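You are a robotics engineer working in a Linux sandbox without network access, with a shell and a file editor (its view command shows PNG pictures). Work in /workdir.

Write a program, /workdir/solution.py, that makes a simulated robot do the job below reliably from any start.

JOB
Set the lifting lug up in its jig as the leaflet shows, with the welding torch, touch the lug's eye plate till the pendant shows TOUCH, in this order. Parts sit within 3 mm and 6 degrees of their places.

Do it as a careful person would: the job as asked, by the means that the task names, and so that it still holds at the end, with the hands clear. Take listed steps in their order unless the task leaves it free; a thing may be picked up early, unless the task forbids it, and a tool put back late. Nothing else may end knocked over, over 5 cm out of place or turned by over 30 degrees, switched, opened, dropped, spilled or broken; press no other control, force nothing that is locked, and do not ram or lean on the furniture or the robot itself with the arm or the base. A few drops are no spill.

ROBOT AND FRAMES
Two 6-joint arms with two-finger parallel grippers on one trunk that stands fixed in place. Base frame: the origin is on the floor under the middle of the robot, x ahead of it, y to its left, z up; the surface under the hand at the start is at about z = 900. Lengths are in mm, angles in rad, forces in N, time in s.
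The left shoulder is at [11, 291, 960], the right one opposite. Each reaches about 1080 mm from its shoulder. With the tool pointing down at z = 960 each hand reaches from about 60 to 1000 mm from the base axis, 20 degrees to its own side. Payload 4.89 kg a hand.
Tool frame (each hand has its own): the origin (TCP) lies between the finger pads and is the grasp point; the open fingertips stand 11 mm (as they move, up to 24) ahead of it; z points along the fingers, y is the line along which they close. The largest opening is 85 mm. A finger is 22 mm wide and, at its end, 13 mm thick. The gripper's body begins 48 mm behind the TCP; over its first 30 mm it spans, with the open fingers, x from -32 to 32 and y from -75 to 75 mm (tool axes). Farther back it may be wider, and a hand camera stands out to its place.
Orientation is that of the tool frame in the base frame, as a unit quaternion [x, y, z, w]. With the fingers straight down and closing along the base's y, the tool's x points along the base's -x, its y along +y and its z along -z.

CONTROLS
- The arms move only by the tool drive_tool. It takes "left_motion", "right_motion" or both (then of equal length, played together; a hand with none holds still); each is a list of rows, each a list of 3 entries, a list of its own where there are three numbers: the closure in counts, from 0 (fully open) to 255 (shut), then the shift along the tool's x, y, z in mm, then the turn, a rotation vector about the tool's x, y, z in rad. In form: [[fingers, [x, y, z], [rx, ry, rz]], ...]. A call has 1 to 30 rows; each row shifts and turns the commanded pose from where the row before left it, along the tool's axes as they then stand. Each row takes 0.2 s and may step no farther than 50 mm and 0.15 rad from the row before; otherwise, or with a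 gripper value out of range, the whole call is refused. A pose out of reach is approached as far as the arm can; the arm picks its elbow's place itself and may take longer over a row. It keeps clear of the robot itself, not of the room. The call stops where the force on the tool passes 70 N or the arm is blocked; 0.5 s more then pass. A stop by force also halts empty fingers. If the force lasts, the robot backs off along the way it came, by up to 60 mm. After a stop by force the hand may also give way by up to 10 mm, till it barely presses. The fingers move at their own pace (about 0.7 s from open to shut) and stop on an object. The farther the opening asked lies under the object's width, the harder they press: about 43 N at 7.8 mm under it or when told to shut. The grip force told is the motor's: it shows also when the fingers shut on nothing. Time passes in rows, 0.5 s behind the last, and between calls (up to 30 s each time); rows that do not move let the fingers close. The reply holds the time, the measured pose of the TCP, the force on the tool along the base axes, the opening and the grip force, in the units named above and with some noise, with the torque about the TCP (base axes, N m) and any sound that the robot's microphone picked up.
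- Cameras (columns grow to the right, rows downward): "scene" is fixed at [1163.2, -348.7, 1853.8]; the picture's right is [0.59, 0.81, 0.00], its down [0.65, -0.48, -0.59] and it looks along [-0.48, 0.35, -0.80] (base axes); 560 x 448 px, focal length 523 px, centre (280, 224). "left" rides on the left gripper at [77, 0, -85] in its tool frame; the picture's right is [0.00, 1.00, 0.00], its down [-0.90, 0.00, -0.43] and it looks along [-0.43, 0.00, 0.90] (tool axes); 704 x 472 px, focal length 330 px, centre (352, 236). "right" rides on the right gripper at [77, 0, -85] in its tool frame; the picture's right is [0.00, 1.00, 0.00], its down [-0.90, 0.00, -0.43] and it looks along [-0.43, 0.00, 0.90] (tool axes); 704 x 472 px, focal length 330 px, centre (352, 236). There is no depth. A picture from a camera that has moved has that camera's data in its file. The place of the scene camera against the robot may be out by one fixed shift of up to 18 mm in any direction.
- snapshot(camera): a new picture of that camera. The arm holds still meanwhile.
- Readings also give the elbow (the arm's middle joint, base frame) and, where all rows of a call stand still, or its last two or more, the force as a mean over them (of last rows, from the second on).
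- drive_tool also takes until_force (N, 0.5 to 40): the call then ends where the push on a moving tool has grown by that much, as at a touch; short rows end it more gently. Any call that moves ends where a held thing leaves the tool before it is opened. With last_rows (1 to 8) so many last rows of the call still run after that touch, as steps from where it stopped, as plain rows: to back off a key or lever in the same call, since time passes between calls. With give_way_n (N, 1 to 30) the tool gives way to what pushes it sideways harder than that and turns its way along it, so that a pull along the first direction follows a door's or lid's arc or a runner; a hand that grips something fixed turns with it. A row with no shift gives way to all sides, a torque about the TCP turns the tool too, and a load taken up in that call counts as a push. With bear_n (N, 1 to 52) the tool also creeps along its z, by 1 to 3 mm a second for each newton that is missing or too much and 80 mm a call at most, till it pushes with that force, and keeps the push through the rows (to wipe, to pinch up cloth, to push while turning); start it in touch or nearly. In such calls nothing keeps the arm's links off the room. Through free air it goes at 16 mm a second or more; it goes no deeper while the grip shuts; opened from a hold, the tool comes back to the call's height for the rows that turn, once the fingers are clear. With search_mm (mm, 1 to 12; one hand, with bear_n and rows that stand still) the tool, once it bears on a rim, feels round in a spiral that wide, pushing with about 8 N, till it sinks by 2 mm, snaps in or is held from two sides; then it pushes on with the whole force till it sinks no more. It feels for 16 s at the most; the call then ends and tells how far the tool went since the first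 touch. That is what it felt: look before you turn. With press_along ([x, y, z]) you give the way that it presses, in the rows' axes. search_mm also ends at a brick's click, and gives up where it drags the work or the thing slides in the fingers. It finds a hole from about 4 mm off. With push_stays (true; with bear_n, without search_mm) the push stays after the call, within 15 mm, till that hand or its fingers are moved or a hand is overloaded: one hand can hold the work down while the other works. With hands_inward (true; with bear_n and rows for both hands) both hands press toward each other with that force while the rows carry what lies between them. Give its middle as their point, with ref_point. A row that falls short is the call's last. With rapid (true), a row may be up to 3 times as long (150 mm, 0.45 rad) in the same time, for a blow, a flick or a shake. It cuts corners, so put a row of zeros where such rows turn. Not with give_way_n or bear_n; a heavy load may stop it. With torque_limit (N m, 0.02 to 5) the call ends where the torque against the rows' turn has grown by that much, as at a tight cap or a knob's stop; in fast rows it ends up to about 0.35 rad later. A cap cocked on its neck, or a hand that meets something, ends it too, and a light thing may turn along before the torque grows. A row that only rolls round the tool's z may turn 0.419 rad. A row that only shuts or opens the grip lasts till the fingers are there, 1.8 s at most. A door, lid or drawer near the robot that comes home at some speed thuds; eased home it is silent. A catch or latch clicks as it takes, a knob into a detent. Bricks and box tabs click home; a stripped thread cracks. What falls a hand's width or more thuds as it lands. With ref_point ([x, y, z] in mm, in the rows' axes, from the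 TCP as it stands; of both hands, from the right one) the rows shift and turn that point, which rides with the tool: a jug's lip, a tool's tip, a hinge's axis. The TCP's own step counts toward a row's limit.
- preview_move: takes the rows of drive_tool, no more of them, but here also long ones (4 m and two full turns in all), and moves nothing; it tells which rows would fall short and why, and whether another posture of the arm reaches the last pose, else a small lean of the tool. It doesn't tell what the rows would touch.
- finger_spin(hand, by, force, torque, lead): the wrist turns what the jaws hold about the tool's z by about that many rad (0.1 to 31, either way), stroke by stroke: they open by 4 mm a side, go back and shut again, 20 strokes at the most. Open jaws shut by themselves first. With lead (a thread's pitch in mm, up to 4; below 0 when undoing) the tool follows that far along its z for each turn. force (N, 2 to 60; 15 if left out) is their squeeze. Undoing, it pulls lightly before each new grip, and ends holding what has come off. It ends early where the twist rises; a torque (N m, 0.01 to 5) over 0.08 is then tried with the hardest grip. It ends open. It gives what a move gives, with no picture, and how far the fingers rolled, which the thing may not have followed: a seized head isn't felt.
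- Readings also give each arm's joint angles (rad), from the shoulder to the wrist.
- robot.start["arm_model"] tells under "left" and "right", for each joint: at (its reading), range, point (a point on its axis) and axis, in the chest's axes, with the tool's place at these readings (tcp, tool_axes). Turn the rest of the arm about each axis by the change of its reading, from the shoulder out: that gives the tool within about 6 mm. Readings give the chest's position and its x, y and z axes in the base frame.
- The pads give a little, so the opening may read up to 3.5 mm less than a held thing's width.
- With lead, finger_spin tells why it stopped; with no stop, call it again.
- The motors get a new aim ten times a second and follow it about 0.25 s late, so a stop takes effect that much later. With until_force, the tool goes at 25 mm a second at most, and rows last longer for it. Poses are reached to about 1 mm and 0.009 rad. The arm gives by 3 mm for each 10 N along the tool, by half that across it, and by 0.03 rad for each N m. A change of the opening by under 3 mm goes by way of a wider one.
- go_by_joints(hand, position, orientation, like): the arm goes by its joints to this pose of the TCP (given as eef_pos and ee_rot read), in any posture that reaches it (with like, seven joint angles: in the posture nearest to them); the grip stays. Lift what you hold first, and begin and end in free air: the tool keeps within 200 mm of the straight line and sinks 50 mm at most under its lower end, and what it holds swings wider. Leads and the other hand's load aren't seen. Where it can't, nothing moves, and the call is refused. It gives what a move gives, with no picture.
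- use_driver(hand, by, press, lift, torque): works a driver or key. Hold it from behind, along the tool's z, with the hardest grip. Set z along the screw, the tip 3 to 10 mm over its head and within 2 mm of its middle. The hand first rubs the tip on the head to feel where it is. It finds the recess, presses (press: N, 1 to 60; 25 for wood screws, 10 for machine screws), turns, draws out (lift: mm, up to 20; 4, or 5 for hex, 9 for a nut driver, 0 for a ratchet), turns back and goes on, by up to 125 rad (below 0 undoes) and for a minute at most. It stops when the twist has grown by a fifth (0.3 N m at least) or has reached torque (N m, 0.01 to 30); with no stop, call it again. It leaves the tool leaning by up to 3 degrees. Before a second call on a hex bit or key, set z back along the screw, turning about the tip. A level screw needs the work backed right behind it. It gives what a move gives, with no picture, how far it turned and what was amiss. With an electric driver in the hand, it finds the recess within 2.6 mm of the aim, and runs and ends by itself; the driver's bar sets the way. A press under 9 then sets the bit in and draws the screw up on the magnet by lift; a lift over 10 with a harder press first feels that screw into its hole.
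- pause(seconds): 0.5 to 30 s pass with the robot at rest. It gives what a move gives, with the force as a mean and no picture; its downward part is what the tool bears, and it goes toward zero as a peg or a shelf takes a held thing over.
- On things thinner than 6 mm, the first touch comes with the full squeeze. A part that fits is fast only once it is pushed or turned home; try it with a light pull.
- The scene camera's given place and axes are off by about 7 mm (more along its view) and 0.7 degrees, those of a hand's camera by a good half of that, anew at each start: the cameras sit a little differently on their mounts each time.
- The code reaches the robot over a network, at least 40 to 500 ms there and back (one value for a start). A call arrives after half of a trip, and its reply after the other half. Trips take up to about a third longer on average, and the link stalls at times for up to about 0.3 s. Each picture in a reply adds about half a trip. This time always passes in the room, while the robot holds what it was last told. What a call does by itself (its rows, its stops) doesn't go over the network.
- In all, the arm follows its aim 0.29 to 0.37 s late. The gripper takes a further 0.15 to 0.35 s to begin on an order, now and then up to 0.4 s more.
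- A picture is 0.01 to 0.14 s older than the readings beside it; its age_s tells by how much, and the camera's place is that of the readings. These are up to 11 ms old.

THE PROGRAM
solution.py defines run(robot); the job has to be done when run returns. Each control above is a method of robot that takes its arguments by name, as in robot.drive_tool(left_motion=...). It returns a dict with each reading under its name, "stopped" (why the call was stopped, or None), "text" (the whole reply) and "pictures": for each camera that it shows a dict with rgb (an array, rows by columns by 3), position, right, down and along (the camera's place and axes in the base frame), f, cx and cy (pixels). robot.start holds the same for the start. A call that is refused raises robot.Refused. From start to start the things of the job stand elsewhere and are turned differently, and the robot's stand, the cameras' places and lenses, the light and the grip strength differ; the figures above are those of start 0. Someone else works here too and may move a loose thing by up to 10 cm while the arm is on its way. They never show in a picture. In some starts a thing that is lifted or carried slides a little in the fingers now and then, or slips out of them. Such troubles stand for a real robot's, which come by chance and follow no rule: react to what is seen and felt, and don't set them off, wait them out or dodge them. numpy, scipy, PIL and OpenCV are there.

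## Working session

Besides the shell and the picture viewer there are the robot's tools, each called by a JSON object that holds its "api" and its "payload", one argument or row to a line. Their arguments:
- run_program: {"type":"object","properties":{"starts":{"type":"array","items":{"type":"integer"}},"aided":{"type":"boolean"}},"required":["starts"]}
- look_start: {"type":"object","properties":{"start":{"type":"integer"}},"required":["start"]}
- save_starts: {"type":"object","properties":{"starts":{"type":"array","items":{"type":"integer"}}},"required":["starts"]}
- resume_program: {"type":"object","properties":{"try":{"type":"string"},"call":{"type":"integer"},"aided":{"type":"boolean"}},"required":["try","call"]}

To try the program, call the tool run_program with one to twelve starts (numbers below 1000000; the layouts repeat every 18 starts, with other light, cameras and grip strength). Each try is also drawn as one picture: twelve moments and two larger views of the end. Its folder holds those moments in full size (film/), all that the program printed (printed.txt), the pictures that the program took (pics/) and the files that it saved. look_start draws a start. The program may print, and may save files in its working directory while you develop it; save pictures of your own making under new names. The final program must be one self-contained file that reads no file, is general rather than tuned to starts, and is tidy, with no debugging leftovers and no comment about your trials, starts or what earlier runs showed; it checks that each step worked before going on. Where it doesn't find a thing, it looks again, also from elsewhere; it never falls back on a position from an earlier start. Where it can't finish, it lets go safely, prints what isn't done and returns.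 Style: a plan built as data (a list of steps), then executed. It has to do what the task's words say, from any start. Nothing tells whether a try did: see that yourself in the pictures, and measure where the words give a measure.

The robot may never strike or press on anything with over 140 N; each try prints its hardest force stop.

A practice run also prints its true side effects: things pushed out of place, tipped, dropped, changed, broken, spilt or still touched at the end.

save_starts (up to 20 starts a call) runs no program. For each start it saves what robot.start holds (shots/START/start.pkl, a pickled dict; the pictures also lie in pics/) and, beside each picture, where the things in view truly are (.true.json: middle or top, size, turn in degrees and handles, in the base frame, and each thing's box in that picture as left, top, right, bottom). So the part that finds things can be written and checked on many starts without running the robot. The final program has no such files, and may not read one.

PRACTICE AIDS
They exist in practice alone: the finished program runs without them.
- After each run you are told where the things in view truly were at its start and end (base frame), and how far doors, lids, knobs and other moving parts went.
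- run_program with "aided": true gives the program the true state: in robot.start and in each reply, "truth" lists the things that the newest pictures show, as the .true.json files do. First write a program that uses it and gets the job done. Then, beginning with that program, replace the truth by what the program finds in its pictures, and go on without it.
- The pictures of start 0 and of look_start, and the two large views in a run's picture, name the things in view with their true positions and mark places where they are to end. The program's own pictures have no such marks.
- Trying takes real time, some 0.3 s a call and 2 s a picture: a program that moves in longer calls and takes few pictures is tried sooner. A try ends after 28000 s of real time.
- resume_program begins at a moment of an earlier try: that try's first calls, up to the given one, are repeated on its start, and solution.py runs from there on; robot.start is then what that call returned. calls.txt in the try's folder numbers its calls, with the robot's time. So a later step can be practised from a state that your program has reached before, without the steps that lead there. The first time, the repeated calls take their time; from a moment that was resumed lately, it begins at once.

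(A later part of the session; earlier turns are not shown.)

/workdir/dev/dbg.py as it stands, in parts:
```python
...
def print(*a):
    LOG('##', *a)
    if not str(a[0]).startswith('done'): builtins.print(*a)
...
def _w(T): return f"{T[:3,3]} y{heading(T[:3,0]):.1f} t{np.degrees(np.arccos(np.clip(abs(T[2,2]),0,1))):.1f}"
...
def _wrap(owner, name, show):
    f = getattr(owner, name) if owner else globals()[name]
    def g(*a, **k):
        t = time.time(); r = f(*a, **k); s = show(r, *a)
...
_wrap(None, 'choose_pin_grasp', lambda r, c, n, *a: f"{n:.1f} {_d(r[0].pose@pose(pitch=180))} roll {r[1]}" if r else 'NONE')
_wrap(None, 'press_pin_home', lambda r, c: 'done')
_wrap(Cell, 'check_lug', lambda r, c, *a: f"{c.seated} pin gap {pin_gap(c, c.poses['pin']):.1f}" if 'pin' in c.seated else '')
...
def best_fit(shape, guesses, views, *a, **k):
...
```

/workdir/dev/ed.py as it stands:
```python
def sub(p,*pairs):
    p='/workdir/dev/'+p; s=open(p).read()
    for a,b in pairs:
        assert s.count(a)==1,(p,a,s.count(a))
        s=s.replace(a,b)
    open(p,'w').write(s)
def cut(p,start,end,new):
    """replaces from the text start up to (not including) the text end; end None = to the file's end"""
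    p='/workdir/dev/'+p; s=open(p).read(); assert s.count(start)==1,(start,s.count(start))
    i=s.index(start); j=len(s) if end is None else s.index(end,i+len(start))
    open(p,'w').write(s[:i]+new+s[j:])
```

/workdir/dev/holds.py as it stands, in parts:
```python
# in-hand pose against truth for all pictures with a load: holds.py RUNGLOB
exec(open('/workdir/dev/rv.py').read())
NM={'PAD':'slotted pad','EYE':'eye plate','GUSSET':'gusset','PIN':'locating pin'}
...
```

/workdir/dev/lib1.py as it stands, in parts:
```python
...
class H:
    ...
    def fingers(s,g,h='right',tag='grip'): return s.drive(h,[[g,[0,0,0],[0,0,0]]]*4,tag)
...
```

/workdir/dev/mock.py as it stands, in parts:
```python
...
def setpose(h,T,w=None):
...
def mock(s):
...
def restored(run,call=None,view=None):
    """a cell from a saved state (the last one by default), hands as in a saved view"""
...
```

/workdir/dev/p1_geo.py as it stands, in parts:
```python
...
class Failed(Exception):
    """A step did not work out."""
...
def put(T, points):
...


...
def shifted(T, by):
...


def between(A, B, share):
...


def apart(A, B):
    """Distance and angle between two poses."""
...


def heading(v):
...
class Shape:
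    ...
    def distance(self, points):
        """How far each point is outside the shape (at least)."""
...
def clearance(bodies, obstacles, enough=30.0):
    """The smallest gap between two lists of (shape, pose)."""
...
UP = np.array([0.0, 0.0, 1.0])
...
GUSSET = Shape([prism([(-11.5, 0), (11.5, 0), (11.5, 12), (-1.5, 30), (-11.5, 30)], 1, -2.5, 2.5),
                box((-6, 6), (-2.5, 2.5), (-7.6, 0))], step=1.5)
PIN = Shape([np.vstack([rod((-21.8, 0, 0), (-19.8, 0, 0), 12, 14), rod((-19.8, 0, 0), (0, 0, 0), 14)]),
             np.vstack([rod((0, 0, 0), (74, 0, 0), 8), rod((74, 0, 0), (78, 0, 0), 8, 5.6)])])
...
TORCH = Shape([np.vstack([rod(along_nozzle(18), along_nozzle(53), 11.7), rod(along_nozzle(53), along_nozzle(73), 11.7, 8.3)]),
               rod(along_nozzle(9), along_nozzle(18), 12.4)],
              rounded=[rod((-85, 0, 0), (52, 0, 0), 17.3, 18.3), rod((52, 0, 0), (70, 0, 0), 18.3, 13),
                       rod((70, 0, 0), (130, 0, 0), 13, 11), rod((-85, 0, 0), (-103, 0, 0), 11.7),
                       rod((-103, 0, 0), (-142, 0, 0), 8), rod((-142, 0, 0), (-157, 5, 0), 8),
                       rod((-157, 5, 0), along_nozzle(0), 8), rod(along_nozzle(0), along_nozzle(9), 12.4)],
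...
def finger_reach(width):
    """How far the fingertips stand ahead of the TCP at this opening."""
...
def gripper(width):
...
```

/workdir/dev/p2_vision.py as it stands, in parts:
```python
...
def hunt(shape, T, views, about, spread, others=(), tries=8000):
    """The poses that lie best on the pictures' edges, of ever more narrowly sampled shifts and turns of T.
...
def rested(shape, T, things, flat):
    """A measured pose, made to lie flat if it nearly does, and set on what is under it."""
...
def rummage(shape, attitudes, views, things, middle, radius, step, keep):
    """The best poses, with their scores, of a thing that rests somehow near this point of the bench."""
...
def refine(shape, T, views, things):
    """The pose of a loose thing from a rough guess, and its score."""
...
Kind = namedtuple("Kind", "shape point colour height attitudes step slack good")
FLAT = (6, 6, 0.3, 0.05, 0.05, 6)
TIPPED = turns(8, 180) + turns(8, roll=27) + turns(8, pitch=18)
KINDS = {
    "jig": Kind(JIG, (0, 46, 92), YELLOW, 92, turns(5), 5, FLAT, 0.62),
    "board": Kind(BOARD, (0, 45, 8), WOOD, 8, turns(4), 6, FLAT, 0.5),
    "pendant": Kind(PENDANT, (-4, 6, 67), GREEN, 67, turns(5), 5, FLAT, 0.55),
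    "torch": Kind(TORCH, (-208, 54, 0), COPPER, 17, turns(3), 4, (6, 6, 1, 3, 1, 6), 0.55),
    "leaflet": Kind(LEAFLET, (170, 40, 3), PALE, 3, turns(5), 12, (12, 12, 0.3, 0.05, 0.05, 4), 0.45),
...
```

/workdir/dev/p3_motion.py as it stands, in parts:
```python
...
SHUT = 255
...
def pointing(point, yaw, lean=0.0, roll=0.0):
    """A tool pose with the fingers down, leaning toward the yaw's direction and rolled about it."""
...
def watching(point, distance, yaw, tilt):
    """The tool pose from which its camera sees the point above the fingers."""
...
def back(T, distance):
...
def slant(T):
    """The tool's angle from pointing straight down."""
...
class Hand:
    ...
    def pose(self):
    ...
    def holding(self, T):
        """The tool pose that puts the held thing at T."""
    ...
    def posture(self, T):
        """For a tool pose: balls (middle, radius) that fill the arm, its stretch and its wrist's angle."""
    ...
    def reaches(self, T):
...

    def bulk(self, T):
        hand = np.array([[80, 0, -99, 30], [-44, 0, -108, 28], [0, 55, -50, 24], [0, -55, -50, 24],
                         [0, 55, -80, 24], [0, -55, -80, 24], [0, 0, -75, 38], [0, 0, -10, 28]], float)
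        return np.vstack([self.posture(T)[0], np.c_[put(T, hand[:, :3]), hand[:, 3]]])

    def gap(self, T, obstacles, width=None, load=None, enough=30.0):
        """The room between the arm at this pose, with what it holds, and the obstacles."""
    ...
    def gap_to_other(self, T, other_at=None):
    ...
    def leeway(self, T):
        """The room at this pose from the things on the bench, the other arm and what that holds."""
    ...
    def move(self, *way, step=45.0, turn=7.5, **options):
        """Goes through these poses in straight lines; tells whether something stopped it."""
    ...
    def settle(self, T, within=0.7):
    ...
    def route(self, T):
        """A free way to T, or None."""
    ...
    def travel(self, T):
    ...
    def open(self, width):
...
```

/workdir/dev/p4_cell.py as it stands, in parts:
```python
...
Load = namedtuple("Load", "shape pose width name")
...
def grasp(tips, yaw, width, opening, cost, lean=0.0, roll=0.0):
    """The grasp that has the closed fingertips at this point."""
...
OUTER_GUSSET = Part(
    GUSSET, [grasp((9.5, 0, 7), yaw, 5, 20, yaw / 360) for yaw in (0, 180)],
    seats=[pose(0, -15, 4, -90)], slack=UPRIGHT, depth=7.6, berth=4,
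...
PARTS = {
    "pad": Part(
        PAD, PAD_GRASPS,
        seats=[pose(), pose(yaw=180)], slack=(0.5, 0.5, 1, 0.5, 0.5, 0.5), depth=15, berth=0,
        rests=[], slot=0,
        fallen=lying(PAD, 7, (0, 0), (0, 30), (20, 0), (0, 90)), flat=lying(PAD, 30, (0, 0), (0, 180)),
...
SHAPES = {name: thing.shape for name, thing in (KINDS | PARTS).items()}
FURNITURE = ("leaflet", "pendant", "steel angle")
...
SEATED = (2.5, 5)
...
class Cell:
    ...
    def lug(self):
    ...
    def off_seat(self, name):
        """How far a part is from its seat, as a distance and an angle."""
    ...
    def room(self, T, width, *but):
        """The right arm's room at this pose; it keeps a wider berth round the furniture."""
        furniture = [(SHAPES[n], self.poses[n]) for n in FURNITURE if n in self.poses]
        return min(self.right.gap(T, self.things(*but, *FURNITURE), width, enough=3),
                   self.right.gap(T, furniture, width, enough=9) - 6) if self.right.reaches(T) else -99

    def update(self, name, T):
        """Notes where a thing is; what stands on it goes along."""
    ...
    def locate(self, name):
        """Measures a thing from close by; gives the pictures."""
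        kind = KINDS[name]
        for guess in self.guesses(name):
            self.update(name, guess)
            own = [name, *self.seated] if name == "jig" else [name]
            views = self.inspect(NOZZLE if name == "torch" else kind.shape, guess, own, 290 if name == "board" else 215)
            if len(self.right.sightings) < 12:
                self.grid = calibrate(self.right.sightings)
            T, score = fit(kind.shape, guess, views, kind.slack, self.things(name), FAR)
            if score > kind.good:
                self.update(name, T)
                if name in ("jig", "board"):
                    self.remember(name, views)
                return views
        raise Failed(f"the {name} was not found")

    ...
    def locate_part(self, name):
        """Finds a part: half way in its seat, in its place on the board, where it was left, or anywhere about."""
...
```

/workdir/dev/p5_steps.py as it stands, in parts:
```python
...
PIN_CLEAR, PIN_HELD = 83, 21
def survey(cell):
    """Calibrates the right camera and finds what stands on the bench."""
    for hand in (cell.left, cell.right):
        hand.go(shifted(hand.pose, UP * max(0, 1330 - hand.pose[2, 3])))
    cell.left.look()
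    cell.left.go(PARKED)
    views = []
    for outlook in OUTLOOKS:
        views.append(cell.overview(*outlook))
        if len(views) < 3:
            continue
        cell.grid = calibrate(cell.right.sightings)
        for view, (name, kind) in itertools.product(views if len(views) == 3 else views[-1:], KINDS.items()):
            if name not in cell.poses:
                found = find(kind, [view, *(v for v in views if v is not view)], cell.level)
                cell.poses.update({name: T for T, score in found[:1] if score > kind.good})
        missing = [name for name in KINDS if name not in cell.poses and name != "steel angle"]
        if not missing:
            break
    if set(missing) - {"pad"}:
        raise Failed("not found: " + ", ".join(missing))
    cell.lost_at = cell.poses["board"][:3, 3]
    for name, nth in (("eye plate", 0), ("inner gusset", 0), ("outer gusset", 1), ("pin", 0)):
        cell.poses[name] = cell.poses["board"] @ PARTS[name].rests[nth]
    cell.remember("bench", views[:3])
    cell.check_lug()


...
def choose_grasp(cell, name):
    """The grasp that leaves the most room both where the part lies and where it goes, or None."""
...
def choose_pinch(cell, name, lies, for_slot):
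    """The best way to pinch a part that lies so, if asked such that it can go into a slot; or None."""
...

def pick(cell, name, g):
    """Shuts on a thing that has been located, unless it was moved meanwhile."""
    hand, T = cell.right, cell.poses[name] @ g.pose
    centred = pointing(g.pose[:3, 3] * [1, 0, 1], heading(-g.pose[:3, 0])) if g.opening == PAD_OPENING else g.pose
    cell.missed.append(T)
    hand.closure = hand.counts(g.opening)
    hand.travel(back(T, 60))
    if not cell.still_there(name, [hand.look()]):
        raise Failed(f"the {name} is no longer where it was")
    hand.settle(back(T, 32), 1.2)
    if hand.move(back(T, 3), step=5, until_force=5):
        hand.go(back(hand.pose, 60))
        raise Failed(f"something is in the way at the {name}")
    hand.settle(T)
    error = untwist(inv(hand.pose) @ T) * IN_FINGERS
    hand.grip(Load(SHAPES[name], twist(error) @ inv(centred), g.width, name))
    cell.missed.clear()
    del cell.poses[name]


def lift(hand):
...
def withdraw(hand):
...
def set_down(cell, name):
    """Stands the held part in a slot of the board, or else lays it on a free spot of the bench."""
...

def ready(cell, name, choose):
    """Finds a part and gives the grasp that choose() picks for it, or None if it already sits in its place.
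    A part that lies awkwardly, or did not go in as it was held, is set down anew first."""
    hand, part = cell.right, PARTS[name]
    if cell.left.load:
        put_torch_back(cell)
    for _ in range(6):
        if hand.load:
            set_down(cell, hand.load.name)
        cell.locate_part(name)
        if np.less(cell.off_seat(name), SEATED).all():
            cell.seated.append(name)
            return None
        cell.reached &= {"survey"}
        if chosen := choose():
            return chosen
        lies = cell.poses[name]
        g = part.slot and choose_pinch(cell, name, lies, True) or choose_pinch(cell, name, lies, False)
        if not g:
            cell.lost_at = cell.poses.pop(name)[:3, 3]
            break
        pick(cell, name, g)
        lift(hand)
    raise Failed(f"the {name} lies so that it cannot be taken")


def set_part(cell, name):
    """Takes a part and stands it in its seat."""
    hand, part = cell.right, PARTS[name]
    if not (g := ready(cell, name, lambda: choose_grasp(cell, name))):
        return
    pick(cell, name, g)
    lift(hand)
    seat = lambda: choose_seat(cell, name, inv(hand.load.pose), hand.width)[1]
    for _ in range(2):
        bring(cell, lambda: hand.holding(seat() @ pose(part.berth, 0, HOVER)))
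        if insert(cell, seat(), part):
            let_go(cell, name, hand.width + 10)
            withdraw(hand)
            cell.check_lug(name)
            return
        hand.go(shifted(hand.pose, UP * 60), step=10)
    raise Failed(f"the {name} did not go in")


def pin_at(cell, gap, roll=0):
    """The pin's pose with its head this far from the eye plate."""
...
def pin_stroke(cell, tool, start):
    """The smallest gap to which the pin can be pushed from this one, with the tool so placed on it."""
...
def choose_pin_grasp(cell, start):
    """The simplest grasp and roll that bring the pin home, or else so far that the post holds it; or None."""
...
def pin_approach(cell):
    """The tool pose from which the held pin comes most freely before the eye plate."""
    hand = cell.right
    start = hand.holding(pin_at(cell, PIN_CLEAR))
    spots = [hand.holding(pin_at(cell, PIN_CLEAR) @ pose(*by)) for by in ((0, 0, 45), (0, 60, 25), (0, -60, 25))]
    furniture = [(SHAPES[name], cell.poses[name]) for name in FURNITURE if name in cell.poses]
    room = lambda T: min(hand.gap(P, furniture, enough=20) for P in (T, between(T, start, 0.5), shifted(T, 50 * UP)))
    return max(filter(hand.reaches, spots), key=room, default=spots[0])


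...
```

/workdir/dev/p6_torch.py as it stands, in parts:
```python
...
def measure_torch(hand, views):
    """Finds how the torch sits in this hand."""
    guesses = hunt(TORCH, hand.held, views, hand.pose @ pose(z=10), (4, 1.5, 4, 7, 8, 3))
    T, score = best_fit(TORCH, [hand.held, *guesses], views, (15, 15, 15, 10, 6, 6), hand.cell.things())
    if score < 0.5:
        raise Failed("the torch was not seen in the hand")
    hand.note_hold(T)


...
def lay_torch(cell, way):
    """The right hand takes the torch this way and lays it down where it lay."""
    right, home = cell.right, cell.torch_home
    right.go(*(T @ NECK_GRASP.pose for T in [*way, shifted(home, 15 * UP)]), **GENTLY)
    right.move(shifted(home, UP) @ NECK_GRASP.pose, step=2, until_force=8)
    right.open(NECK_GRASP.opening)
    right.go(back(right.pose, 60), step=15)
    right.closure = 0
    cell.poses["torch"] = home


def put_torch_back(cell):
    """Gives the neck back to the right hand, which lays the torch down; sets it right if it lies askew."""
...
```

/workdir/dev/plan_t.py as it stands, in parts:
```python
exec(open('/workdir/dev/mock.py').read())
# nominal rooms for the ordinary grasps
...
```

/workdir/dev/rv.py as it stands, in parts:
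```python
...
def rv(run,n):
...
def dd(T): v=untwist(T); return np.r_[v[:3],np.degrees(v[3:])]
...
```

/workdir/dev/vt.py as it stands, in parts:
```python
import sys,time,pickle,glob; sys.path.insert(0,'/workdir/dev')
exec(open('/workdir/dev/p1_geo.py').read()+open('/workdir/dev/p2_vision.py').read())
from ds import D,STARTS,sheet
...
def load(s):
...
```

View /tmp/o.png

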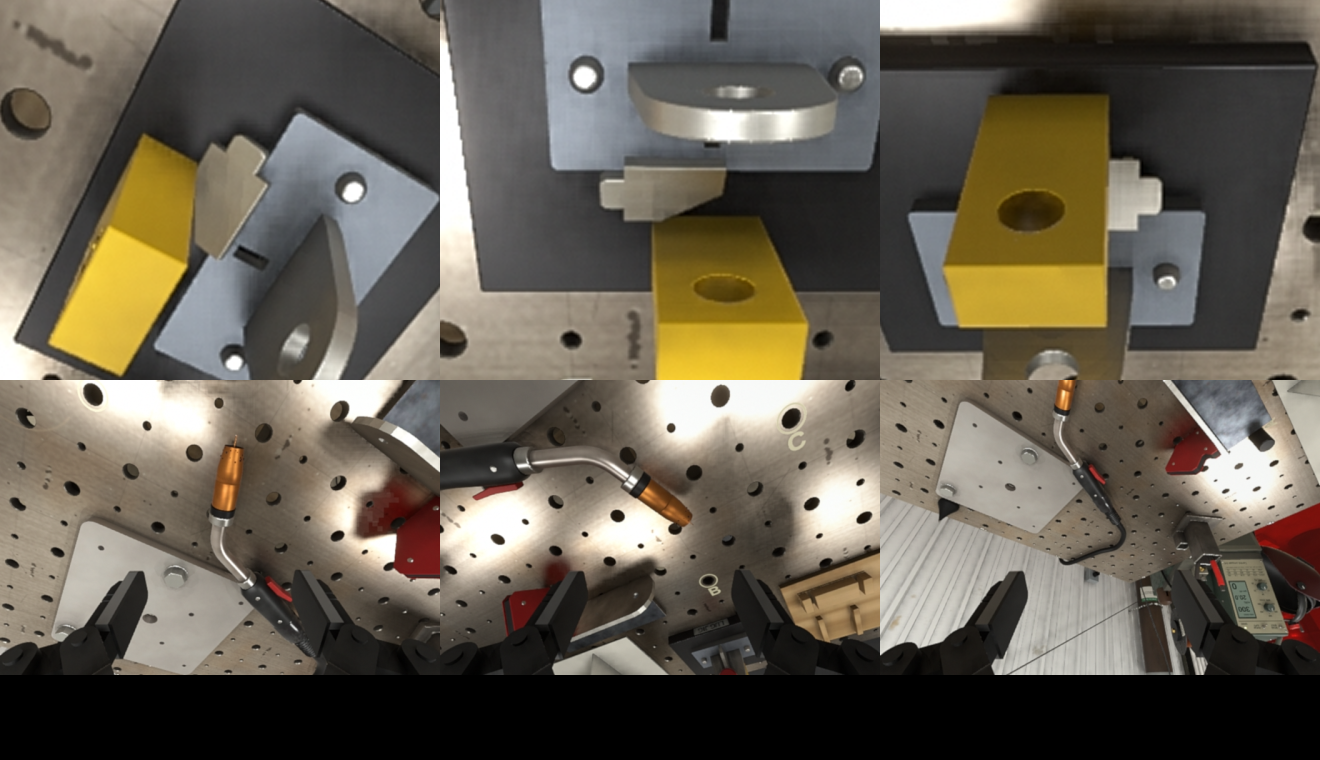

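```bash
cd /workdir; d=runs/035_start303; grep -n "## pin call" $d/log.txt | tr '\n' ' '; n=$(grep -n "## pin call" $d/log.txt | tail -1 | cut -d: -f1); tail -n +$n $d/log.txt | grep -v "^ look\|  find\|refine\|rummage" | head -16 | cut -c1-150; sed -n 333,340p $d/calls.txt; cat > /tmp/t.py <<'E'
exec(open('/workdir/dev/mock.py').read())
c=restored('035_start303',339,76); h=c.right
setpose(h,pointing((371,-212,1008),0),27.6)
T=pin_approach(c); print(T[:3,3],heading(T[:3,0]),slant(T),T[:3,2],h.reaches(T),h.posture(T)[1:],h.leeway(T),h.leeway(h.pose), put(T@h.load.pose,[0,0,0]))
w=h.route(T)
for P in w: print(P[:3,3],slant(P),h.posture(P)[1:],h.gap_to_other(P),(P@h.load.pose)[:3,3])
print(h.posture(T)[0][[0,14,15,20,21,34,-12,-6,-1]])
S=h.holding(pin_at(c,83)); print(S[:3,3],h.posture(S)[1:])
E
OMP_NUM_THREADS=1 python3 /tmp/t.py
```

```text
256:## pin call 323 t861.5 cpu178 268:## pin call 339 t905.7 cpu181 283:## pin call 364 t975.9 cpu185 298:## pin call 389 t1046.8 cpu189 316:## pin call 412 t1119.5 cpu201 335:## pin call 436 t1195.4 cpu212 350:## pin call 457 t1256.9 cpu216 365:## pin call 480 t1324.1 cpu221 400:## pin call 521 t1438.3 cpu230 ## pin call 521 t1438.3 cpu230
  choose_pin_grasp: 23.1 [-13.   -0.   16.3   0.   -0.  180. ] roll 0
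  fit PIN v[110] 0.80 d[-0.1  0.6 -0.  -0.   0.  -0.6] -> [440.6 137.5 972.5] y-94.0 t0.1
 c527 t1454.5 r [439.9 149.7 991.4] y-93.7 t0.3 F[0.5 0.3 0.6] w41.0 {'until_force': 5}  
  shut: w27.8 F[ 0.   0.4 -0.9]
 c532 t1465.4 r [440.3 139.5 989.3] y-93.8 t0.5 F[-0.4  0.3  0. ] w27.8 {'until_force': 4} stopped in row 6 (right hand): the force on the tool change
 c533 t1467.8 r [440.2 135.9 989.4] y-93.8 t0.6 F[-1.6  1.   0.5] w27.8 {'bear_n': 5, 'give_way_n': 1.5}  
 c534 t1470.1 r [439.6 127.4 989.7] y-93.8 t0.6 F[-0.5 -0.2 -0.3] w27.8 {'until_force': 4}  
  push_pin: None end 0.0 gap -0.3 (14s)
 c538 t1482.2 r [439.9 145.3 989. ] y-93.7 t0.2 F[0.2 0.  0.7] w7.8 {'until_force': 4}  
  press_pin_home: done (19s)
  fit JIG v[111, 112] 0.90 d[-0.1 -0.3 -0.1 -0.   0.  -0. ] -> [438.1 102.  899.5] y176.6 t0.1
  fit PAD v[111, 112] 0.77 d[ 0.1  0.3  0.7 -0.   0.   0. ] -> [438.6 111.7 920.2] y176.6 t0.1
  best PAD v[111, 112] 0.78 d[ 0.1  0.3 -2.6 -0.   0.  -0. ] -> [438.6 111.7 920.7] y176.6 t0.1
  fit EYE v[111, 112] 0.82 d[ 0.3  0.1 -0.  -0.1 -0.1 -0. ] -> [438.3 111.6 924.2] y176.6 t0.1
  fit GUSSET v[111, 112] 0.00 d[ 0.  0.  0. -0.  0. -0.] -> [437.7  96.7 924.2] y-93.4 t0.1
333 889.5 s drive_tool
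334 891.3 s drive_tool
335 893.2 s drive_tool
336 896.0 s drive_tool
337 898.5 s drive_tool
338 900.7 s drive_tool
339 905.7 s drive_tool
340 911.0 s drive_tool
[ 375.9  214.2 1011.7] 86.7649432377128 30.12937066964762 [ 0.5 -0.  -0.9] True (np.float64(606.6097875374495), np.float64(-151.45098775904313)) 15.343944010389553 30.0 [383.4 200.9 997.5]
[ 371. -212. 1050.] 0.0 (np.float64(415.19597906440333), np.float64(-12.788434390678637)) 378.86177293585365 [ 383.9 -212.  1033.6]
[ 375.9  214.2 1050. ] 30.12937066964762 (np.float64(622.5430780383148), np.float64(-151.45098775904313)) 38.45418089166924 [ 383.4  200.9 1035.8]
[ 375.9  214.2 1011.7] 30.12937066964762 (np.float64(606.6097875374495), np.float64(-151.45098775904313)) 33.32840243949295 [383.4 200.9 997.5]
[[ -61.3 -354.2  960.    58. ]
 [  24.6 -195.8 1313.3   58. ]
 [  30.7 -184.4 1338.6   58. ]
 [  64.1 -202.6 1338.6   62. ]
 [  42.1 -190.6 1338.6   62. ]
 [ 288.9    2.2 1227.1   46. ]
 [ 208.4  134.9 1196.7   46. ]
 [ 242.1  220.8 1242.6   44. ]
 [ 309.7  217.4 1125.9   44. ]]
[435.9 210.7 986.9] (np.float64(612.8723511624856), np.float64(-146.49779224716093))
```

```bash
cd /workdir; cat > /tmp/t.py <<'E'
exec(open('/workdir/dev/mock.py').read())
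c=restored('035_start303',339,76); h=c.right
T=pin_approach(c)
print(c.left.pose[:3,3])
for p in [(330,560,1350),(450,600,1300),(500,650,1300),(550,560,1300),(600,600,1300),(650,500,1300),(700,550,1300),(450,750,1300),(300,800,1300),(600,700,1300)]:
    P=pointing(p,0); print(p,c.left.reaches(P),'%.0f'%h.gap_to_other(T,P),'%.0f'%h.gap_to_other(pointing((560,200,1000),-90,25),P),'%.0f'%h.gap_to_other(watching((600,150,950),215,90,18),P),'%.0f'%h.gap_to_other(watching((480,230,900),490,90,30),P),c.left.posture(P)[0][15].round(),c.left.posture(P)[1:])
np.save('/tmp/T.npy',T)
print(repr(T.round(4).tolist()))
E
OMP_NUM_THREADS=1 python3 /tmp/t.py
```

```text
[ 330.8  558.7 1351.9]
(330, 560, 1350) True 33 207 247 278 [  86.  223. 1360.   58.] (np.float64(655.2575873433086), np.float64(-53.54906138083675))
(450, 600, 1300) True 33 211 303 285 [ 118.  285. 1382.   58.] (np.float64(658.5198512665843), np.float64(-42.95286314535981))
(500, 650, 1300) True 31 232 309 277 [ 168.  333. 1385.   58.] (np.float64(694.0140117625667), np.float64(-43.255370083959185))
(550, 560, 1300) True 28 153 293 274 [ 160.  319. 1384.   58.] (np.float64(701.521961281371), np.float64(-31.190416412308444))
(600, 600, 1300) True 27 191 286 261 [ 217.  356. 1373.   58.] (np.float64(737.6486376871451), np.float64(-32.05097694008989))
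(650, 500, 1300) True 12 125 234 238 [ 231.  337. 1364.   58.] (np.float64(754.4820574872911), np.float64(-20.728182350119695))
(700, 550, 1300) True 26 127 240 232 [ 307.  376. 1330.   58.] (np.float64(793.3682036009977), np.float64(-23.322311267271605))
(450, 750, 1300) True 48 223 315 289 [ 193.  370. 1384.   58.] (np.float64(702.259933503313), np.float64(-55.442445266620815))
(300, 800, 1300) True 52 224 312 285 [ 186.  356. 1384.   58.] (np.float64(668.5561313025379), np.float64(-75.07064246441553))
(600, 700, 1300) True 53 189 295 282 [ 261.  409. 1359.   58.] (np.float64(762.955705293448), np.float64(-40.133914815850005))
[[0.0564, 0.8634, 0.5013, 375.9126], [0.9984, -0.0509, -0.0247, 214.1838], [0.0042, 0.5019, -0.8649, 1011.7203], [0.0, 0.0, 0.0, 1.0]]
```

View /workdir/start0/pics/000_scene.png

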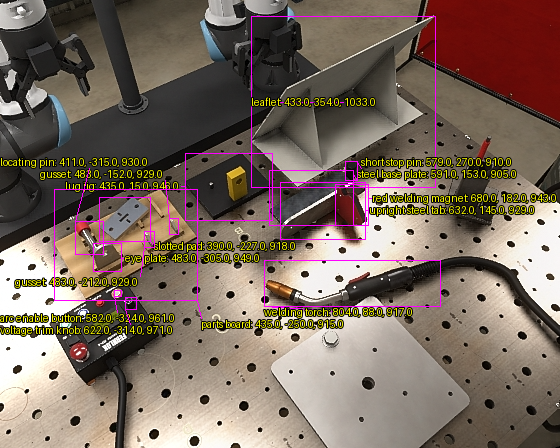

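```bash
cd /workdir; cat > /tmp/e.py <<'E'
exec(open('/workdir/dev/ed.py').read())
sub('p5_steps.py',
("""def pick(cell, name, g):""","""def ways_out(cell, name):
    \"\"\"The headings and lengths of the free slides of a lying part, those that end most in the open first.\"\"\"
    shape, lies, things = SHAPES[name], cell.poses[name], cell.things(name)
    distances = lambda point: [s.distance(put(inv(T), [point]))[0] for s, T in things[:-1]]
    middle, sunk, ways = put(lies, shape.middle), min(0, clearance([(shape, lies)], things)), []
    for yaw in heading(things[np.argmin(distances(middle))][1][:3, 0]) + np.arange(0, 360, 45):
        ahead = pose(yaw=yaw)[:3, 0]
        free = lambda d: clearance([(shape, shifted(lies, d * ahead + UP))], things) > sunk - 1.5
        for length in itertools.takewhile(free, range(5, 46, 5)):
            if length % 15 == 0 and (middle + length * ahead)[0] > 330:
                ways.append((min(distances(middle + length * ahead + 35 * UP)) + length / 3, yaw, length))
    return [way[1:] for way in sorted(ways, reverse=True)]


def choose_sweep(cell, name):
    \"\"\"The tool poses between which the shut fingers push a lying part into the open; or None.\"\"\"
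    part, lies = [(SHAPES[name], cell.poses[name])], cell.poses[name]
    for yaw, length in ways_out(cell, name):
        frame, best = pose(*put(lies, SHAPES[name].middle), yaw), (0, None)
        x, _, z = put(inv(frame) @ lies, SHAPES[name].skin).T
        for lean, turn, height, aside in itertools.product(
                (0, 30, -30), range(0, 360, 90), np.linspace(z.min() + 1.5, z.max() - 1.5, 6), np.arange(-18, 19, 1.5)):
            at = lambda d: back(frame @ pose(x.min() - 14 + d, aside, height, 0, -lean) @ pointing((0, 0, 0), turn),
                                finger_reach(0))
            merit = 3 - abs(lean) / 40 - abs(aside) / 30 - sum(np.hypot(*apart(at(0), P)) < 8 for P in cell.missed)
            if merit <= best[0] or cell.room(at(0), 0) < 0.5:
                continue
            overlap = -min(clearance([(gripper(0), at(d))], part) for d in (10, 16, 22))
            way = [*map(at, range(0, length + 11, 5)), *(back(at(d), up) for d in (0, length + 10) for up in (25, 50))]
            for T in way:
                if (merit := min(merit, overlap - 1 - abs(lean) / 40 - abs(aside) / 30)) > best[0]:
                    merit = min(merit, 2 * cell.room(T, 0, name))
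            best = max(best, (merit, (at(0), at(length + 10))), key=lambda b: b[0])
        if best[1]:
            return best[1]
    return None


def sweep(cell, name, start, end):
    \"\"\"Pushes a lying part with the shut fingers.\"\"\"
    hand = cell.right
    cell.missed.append(start)
    hand.closure = SHUT
    hand.travel(back(start, 70))
    hand.settle(back(start, 50), 1)
    if not hand.move(back(start, 3), step=4, until_force=4):
        hand.settle(start)
        hand.move(end, step=2, until_force=6)
        cell.poses[name] = shifted(cell.poses[name], 0.8 * (hand.pose - start)[:3, 3])
        hand.move(between(hand.pose, start, 0.06))
    withdraw(hand)


def pick(cell, name, g):"""),
("""        if not g:
            cell.lost_at = cell.poses.pop(name)[:3, 3]
            break
        pick(cell, name, g)
        lift(hand)
""","""        if g:
            pick(cell, name, g)
            lift(hand)
        elif stroke := choose_sweep(cell, name):
            sweep(cell, name, *stroke)
        else:
            cell.lost_at = cell.poses.pop(name)[:3, 3]
            break
"""),
("""    return max(filter(hand.reaches, spots), key=room, default=spots[0])""",
 """    return max((T for T in spots if hand.reaches(T) and hand.gap_to_other(T) > 25), key=room, default=spots[0])"""))
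sub('p3_motion.py',
("""        return np.vstack([self.posture(T)[0], np.c_[put(T, hand[:, :3]), hand[:, 3]]])""",
"""        arm = self.posture(T)[0]
        arm[arm[:, 3] > 50, 3] += 25
        return np.vstack([arm, np.c_[put(T, hand[:, :3]), hand[:, 3]]])"""),
("""    def bulk(self, T):
""","""    def bulk(self, T):
        \"\"\"Balls that fill the arm and the hand; the robot keeps a wider berth round the upper arm.\"\"\"
"""))
sub('p4_cell.py',
("""        return min(self.right.gap(T, self.things(*but, *FURNITURE), width, enough=3),
                   self.right.gap(T, furniture, width, enough=9) - 6) if self.right.reaches(T) else -99""",
"""        if not self.right.reaches(T) or self.right.gap_to_other(T) < 25:
            return -99
        return min(self.right.gap(T, self.things(*but, *FURNITURE), width, enough=3),
                   self.right.gap(T, furniture, width, enough=9) - 6)"""),
("""            if score > kind.good:
                self.update(name, T)
""","""            if score <= kind.good and kind.slack != FLAT:
                T, score = refine(kind.shape, guess, views, self.things(name))
            if score > kind.good:
                self.update(name, T)
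"""))
sub('p6_torch.py',
("""    \"\"\"The right hand takes the torch this way and lays it down where it lay.\"\"\"
    right, home = cell.right, cell.torch_home
""","""    \"\"\"The right hand takes the torch this way and lays it down where it lay, allowing for the cable's swing.\"\"\"
    right, home = cell.right, cell.torch_home @ pose(y=14)
"""))
E
python3 /tmp/e.py; cat > /tmp/t.py <<'E'
exec(open('/workdir/dev/mock.py').read()); exec(open('/workdir/dev/rv.py').read().split('\n',3)[3])
import re
for run,name in (('035_start310','inner gusset'),('034_start1203','outer gusset')):
    L=open(f'/workdir/runs/{run}/log.txt').read()
    ns=eval(re.findall(r'refine: v(\[[^\]]*\])',L)[-1]); vs=[rv(run,n) for n in ns]
    mid=np.array(re.findall(r'examine: True \[([^\]]*)\]',L)[-1].split(),float)
    c=restored(run); things=c.things(name)
    T,s=rummage(GUSSET,PARTS[name].fallen,vs,things,np.r_[mid[:2],c.level],30,2.5,10)[0]
    c.poses[name]=rested(GUSSET,T,things,PARTS[name].flat); J=inv(c.poses['jig'])
    print(run,s,put(J@T,GUSSET.middle),[(round(y-heading(c.poses['jig'][:3,0])),l) for y,l in ways_out(c,name)])
    t=time.time(); r=choose_sweep(c,name); print(time.time()-t, r and [(put(J@P,[0,0,finger_reach(0)]),round(slant(P)),round(heading((J@P)[:3,0]))) for P in r], r and c.room(r[0],0))
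    pickle.dump(c.poses,open(f'/tmp/{run}.pkl','wb'))
run='035_start304'
for ns in ([62,63],[65,66],[68,69]):
    vs=[rv(run,n) for n in ns]; c=restored(run); T,s=refine(TORCH,vs[0].poses['torch'],vs,c.things('torch')); print(s,T[:3,3],dd(inv(c.torch_home)@T))
E
OMP_NUM_THREADS=1 python3 /tmp/t.py
```

```text
035_start310 0.678632603125467 [16.03 24.45 23.83] [(0, 45), (0, 30), (180, 45), (180, 30), (0, 15), (180, 15)]
5.347954034805298 [(array([-17.06,  14.06,  27.93]), 0, 90), (array([37.94, 13.88, 27.94]), 0, 90)] 1.1494836939165367
034_start1203 0.8425149710205481 [ 9.35 25.82 27.95] [(0, 45), (180, 45), (0, 30), (180, 30), (0, 15), (180, 15)]
116.89818406105042 [(array([42.7 , 15.31, 29.04]), 0, -90), (array([17.7 , 15.31, 29.05]), 0, -90)] 3
0.08393357102650356 [861.5  119.54 911.37] [ -6.03 -13.42  -5.9   -1.08   7.    -6.18]
0.5875061573014643 [864.81 118.19 926.21] [ -6.4  -17.13   8.91  -3.36   3.31  -7.33]
-0.22884845954535632 [875.42 117.89 910.39] [ -3.55 -27.2   -7.01  -7.84   9.57  -7.87]
```

```bash
cd /workdir; cat > /tmp/e.py <<'E'
exec(open('/workdir/dev/ed.py').read())
sub('p4_cell.py',
("""                T, score = refine(kind.shape, guess, views, self.things(name))
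""","""                propped = hunt(kind.shape, guess, views, guess @ pose(*kind.point), (10, 10, 3, 8, 5, 5))
                T, score = best_fit(kind.shape, propped, views, ASKEW, self.things(name))
"""))
sub('p2_vision.py',("""FLAT = (6, 6, 0.3, 0.05, 0.05, 6)
""","""FLAT, ASKEW = (6, 6, 0.3, 0.05, 0.05, 6), (15, 15, 15, 10, 6, 6)
"""))
sub('p6_torch.py',("views, (15, 15, 15, 10, 6, 6), hand.cell","views, ASKEW, hand.cell"))
cut('p5_steps.py',"def ways_out(cell, name):","def choose_sweep",'''def ways_out(cell, name):
    """The headings and lengths of the free slides that bring a lying part more into the open, the best first."""
    shape, lies, things = SHAPES[name], cell.poses[name], cell.things(name)
    middle, sunk, ways = put(lies, shape.middle), min(0, clearance([(shape, lies)], things)), []
    distances = lambda by: [s.distance(put(inv(T), [middle + by]))[0] for s, T in things[:-1]]
    for yaw in heading(things[np.argmin(distances(0))][1][:3, 0]) + np.arange(0, 360, 45):
        ahead = pose(yaw=yaw)[:3, 0]
        free = lambda d: clearance([(shape, shifted(lies, d * ahead + UP))], things) > sunk - 1.5
        for length in itertools.takewhile(free, range(5, 46, 5)):
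            gain = sum(min(distances(length * ahead + up * UP)) - min(distances(up * UP)) for up in (15, 45))
            if length % 15 == 0 and gain > 6 and (middle + length * ahead)[0] > 330:
                ways.append((gain, yaw, length))
    return [way[1:] for way in sorted(ways, reverse=True)[:6]]


''')
cut('p5_steps.py',"def ready(cell, name, choose):","def set_part",'''def loosen(cell, name):
    """Makes a start on a part that lies awkwardly: pinches it, pushes it into the open, or takes out the part
    that was set in last. Tells whether one of these can be done."""
    lies = cell.poses[name]
    if not (g := PARTS[name].slot and choose_pinch(cell, name, lies, True) or choose_pinch(cell, name, lies, False)):
        if stroke := choose_sweep(cell, name):
            sweep(cell, name, *stroke)
            return True
        if len(cell.seated) < 2 or apart(lies, cell.lug)[0] > 90 or not (g := choose_grasp(cell, cell.seated[-1])):
            return False
        name = cell.seated.pop()
    pick(cell, name, g)
    lift(cell.right)
    return True


def ready(cell, name, choose):
    """Finds a part and gives the grasp that choose() picks for it; None if it sits in its place or is not yet due.
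    A part that lies awkwardly, or did not go in as it was held, is set down anew first."""
    hand, earlier = cell.right, set(itertools.takewhile(name.__ne__, PARTS))
    if cell.left.load:
        put_torch_back(cell)
    for _ in range(6):
        if hand.load:
            set_down(cell, hand.load.name)
        cell.locate_part(name)
        if np.less(cell.off_seat(name), SEATED).all():
            cell.seated.append(name)
            return None
        cell.reached &= {"survey"}
        if chosen := choose():
            return chosen if earlier <= set(cell.seated) else None
        if not loosen(cell, name):
            cell.lost_at = cell.poses.pop(name)[:3, 3]
            break
    raise Failed(f"the {name} lies so that it cannot be taken")


''')
sub('dbg.py',("""_wrap(None, 'press_pin_home',""","""_wrap(None, 'choose_sweep', lambda r, c, n: f"{n} in jig {put(inv(c.poses['jig'])@c.poses[n], SHAPES[n].middle)} " + (f"{_w(r[0])} -> {r[1][:3,3]}" if r else 'NONE'))
_wrap(None, 'press_pin_home',"""))
E
python3 /tmp/e.py; cat > /tmp/t.py <<'E'
exec(open('/workdir/dev/mock.py').read()); exec(open('/workdir/dev/rv.py').read().split('\n',3)[3])
for run,name in (('035_start310','inner gusset'),('034_start1203','outer gusset')):
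    c=restored(run); c.poses=pickle.load(open(f'/tmp/{run}.pkl','rb')); J=inv(c.poses['jig'])
    def show():
        print(run,c.seated,[(round(y-heading(c.poses['jig'][:3,0])),l) for y,l in ways_out(c,name)])
        t=time.time(); r=choose_sweep(c,name); print(time.time()-t, r and [(put(J@P,[0,0,finger_reach(0)]),round(slant(P)),round(heading((J@P)[:3,0]))) for P in r], r and c.room(r[0],0)); return r
    if not show():
        print(choose_grasp(c,c.seated[-1])); del c.poses[c.seated.pop()]; show()
run='035_start304'
for ns in ([62,63],[65,66],[68,69]):
    vs=[rv(run,n) for n in ns]; c=restored(run); guess=vs[0].poses['torch']; kind=KINDS['torch']
    propped = hunt(kind.shape, guess, vs, guess @ pose(*kind.point), (10, 10, 3, 8, 5, 5))
    T, s = best_fit(kind.shape, propped, vs, ASKEW, c.things('torch'))
    print(s,T[:3,3],dd(inv(c.torch_home)@T))
E
OMP_NUM_THREADS=1 python3 /tmp/t.py
```

```text
035_start310 ['pad', 'eye plate'] [(0, 45), (0, 30)]
5.316625118255615 [(array([-17.06,  14.06,  27.93]), 0, 90), (array([37.94, 13.88, 27.94]), 0, 90)] 1.1494836939165367
034_start1203 ['pad', 'eye plate', 'inner gusset'] [(0, 45), (0, 30), (180, 45)]
56.65209174156189 None None
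None
034_start1203 ['pad', 'eye plate'] [(0, 45), (0, 30), (180, 45)]
14.306809186935425 [(array([-23.81,  13.82,  33.15]), 0, 90), (array([31.19, 13.81, 33.14]), 0, 90)] 0.8925193151351429
0.7283463412190612 [864.3  118.5  931.12] [ -6.26 -16.6   13.82  -0.99   1.38  -7.21]
0.735389063924323 [864.51 118.5  929.45] [ -6.2  -16.79  12.15  -1.38   1.78  -7.29]
0.7631508889691394 [865.02 118.01 928.7 ] [ -6.51 -17.41  11.4   -1.85   2.18  -7.46]
```

```bash
cd /workdir; cat > /tmp/e.py <<'E'
exec(open('/workdir/dev/ed.py').read())
sub('p4_cell.py',
("""[grasp((9.5, 0, 7), yaw, 5, 20, yaw / 360) for yaw in (0, 180)],""","""[grasp((9.5, 0, z), yaw, 5, 20, yaw / 360 + (z - 7) / 4) for z in (7, 17) for yaw in (0, 180)],"""))
E
python3 /tmp/e.py; cat > /tmp/t.py <<'E'
exec(open('/workdir/dev/mock.py').read()); exec(open('/workdir/dev/rv.py').read().split('\n',3)[3])
run='034_start1203'
c=restored(run); c.poses=pickle.load(open(f'/tmp/{run}.pkl','rb')); g=choose_grasp(c,c.seated[-1]); print(g and g.cost)
# pin plans on all layouts, with the wider berth
for s in range(18):
    c=mock(s); h=c.right; c.grid=pose(z=900)
    c.poses['pad']=c.lug; c.seated=['pad']
    for n in ('eye plate','inner gusset','outer gusset'): c.poses[n]=c.lug@PARTS[n].seats[0]; c.seated.append(n)
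    c.poses['pin']=c.poses['board']@PARTS['pin'].rests[0]
    t=time.time(); r=choose_pin_grasp(c,PIN_CLEAR)
    if not r: print(s,'NONE'); continue
    g,roll,lies=r; h.load=Load(PIN,inv(pose(roll=roll)@g.pose),28,'pin'); setpose(h,shifted(lies@g.pose,60*UP),28); del c.poses['pin']
    T=pin_approach(c); w=h.route(T)
    print(s,'cost %.1f'%g.cost,roll,'end',pin_stroke(c,inv(h.load.pose),81),(inv(pin_at(c,PIN_CLEAR))@T@h.load.pose)[:3,3].round(),'other %.0f leeway %.0f'%(h.gap_to_other(T),h.leeway(T)),w and len(w),'%.0fs'%(time.time()-t))
E
OMP_NUM_THREADS=1 python3 /tmp/t.py
```

```text
2.5
0 cost 0.0 0 end 0.0 [ 0.  0. 45.] other 178 leeway 15 3 1s
1 cost 0.0 0 end 0.0 [ 0.  0. 45.] other 201 leeway 15 3 1s
2 cost 0.0 0 end 0.0 [ 0.  0. 45.] other 263 leeway 15 3 1s
3 cost 0.0 0 end 0.0 [ 0.  0. 45.] other 161 leeway 15 3 1s
4 cost 0.0 0 end 0.0 [ 0.  0. 45.] other 162 leeway 15 3 1s
5 cost 0.0 0 end 0.0 [ 0.  0. 45.] other 231 leeway 15 3 1s
6 cost 0.6 -20 end 0.0 [-0.  0. 45.] other 220 leeway 15 3 5s
7 cost 1.0 -40 end 13.829268292682926 [ 0. 60. 25.] other 263 leeway 28 3 5s
8 cost 0.0 0 end 0.0 [ 0.  0. 45.] other 161 leeway 15 3 1s
9 cost 0.0 0 end 0.0 [ 0.  0. 45.] other 246 leeway 15 3 1s
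10 cost 0.0 0 end 0.0 [ 0. -0. 45.] other 259 leeway 15 3 1s
11 cost 0.0 0 end 0.0 [ 0.  0. 45.] other 124 leeway 15 3 1s
12 cost 0.0 0 end 0.0 [-0. -0. 45.] other 224 leeway 15 3 1s
13 cost 0.0 0 end 0.0 [ 0. -0. 45.] other 94 leeway 15 3 1s
14 cost 0.0 -20 end 0.0 [ 0. 60. 25.] other 248 leeway 30 3 1s
15 cost 0.0 -30 end 0.0 [-0. 60. 25.] other 198 leeway 19 3 3s
16 cost 0.0 0 end 0.0 [ 0. -0. 45.] other 264 leeway 15 3 1s
17 cost 0.0 0 end 0.0 [ 0.  0. 45.] other 108 leeway 15 3 1s
```

```bash
cd /workdir; cat > /tmp/t.py <<'E'
exec(open('/workdir/dev/mock.py').read())
import os
c=mock(0); h=c.right
for D in sorted(glob.glob('runs/035*')+glob.glob('runs/032*')):
    out=[]
    for f in sorted(glob.glob(D+'/v*.pkl'))[:160]:
        d=pickle.load(open(f,'rb')); R,L=d['hands'][0][1],d['hands'][1][1]
        a,b=h.bulk(R),c.left.bulk(L); G=norm(a[:,None,:3]-b[:,:3],axis=2)-a[:,3:]-b[:,3]
        out.append((min(G[a[:,3]>50].min(),G[:,b[:,3]>50].min()),G.min(),int(f[-7:-4])))
    if out: print(os.path.basename(D),np.round(min(out)),np.round(min(o[1] for o in out)),end=' | ')
E
OMP_NUM_THREADS=1 python3 /tmp/t.py
```

```text
032_start212 [70. 70. 48.] 40.0 | 032_start213 [47. 47. 56.] 47.0 | 032_start214 [63. 63. 62.] 63.0 | 032_start215 [55. 55. 66.] 54.0 | 032_start216 [63. 63. 99.] 63.0 | 032_start217 [59. 59. 83.] 51.0 | 032_start218 [120. 120.  89.] 120.0 | 032_start219 [59. 59. 46.] 59.0 | 032_start220 [32. 32. 70.] 32.0 | 032_start221 [99. 99. 46.] 34.0 | 032_start222 [42. 42. 47.] 42.0 | 032_start223 [106. 106.  94.] 72.0 | 035_start300 [61. 61. 47.] 61.0 | 035_start301 [45. 45. 47.] 45.0 | 035_start302 [199.  53.  44.] 53.0 | 035_start303 [ 13.  13. 105.] 13.0 | 035_start304 [88. 88. 50.] 70.0 | 035_start305 [65. 65. 47.] 60.0 | 035_start306 [87. 87. 46.] 70.0 |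 035_start307 [198.  51.  42.] 51.0 | 035_start308 [127.  94.  47.] 54.0 | 035_start309 [79. 79. 46.] 79.0 | 035_start310 [228. 228.  17.] 228.0 | 035_start311 [100.  98.  47.] 40.0 | 
```

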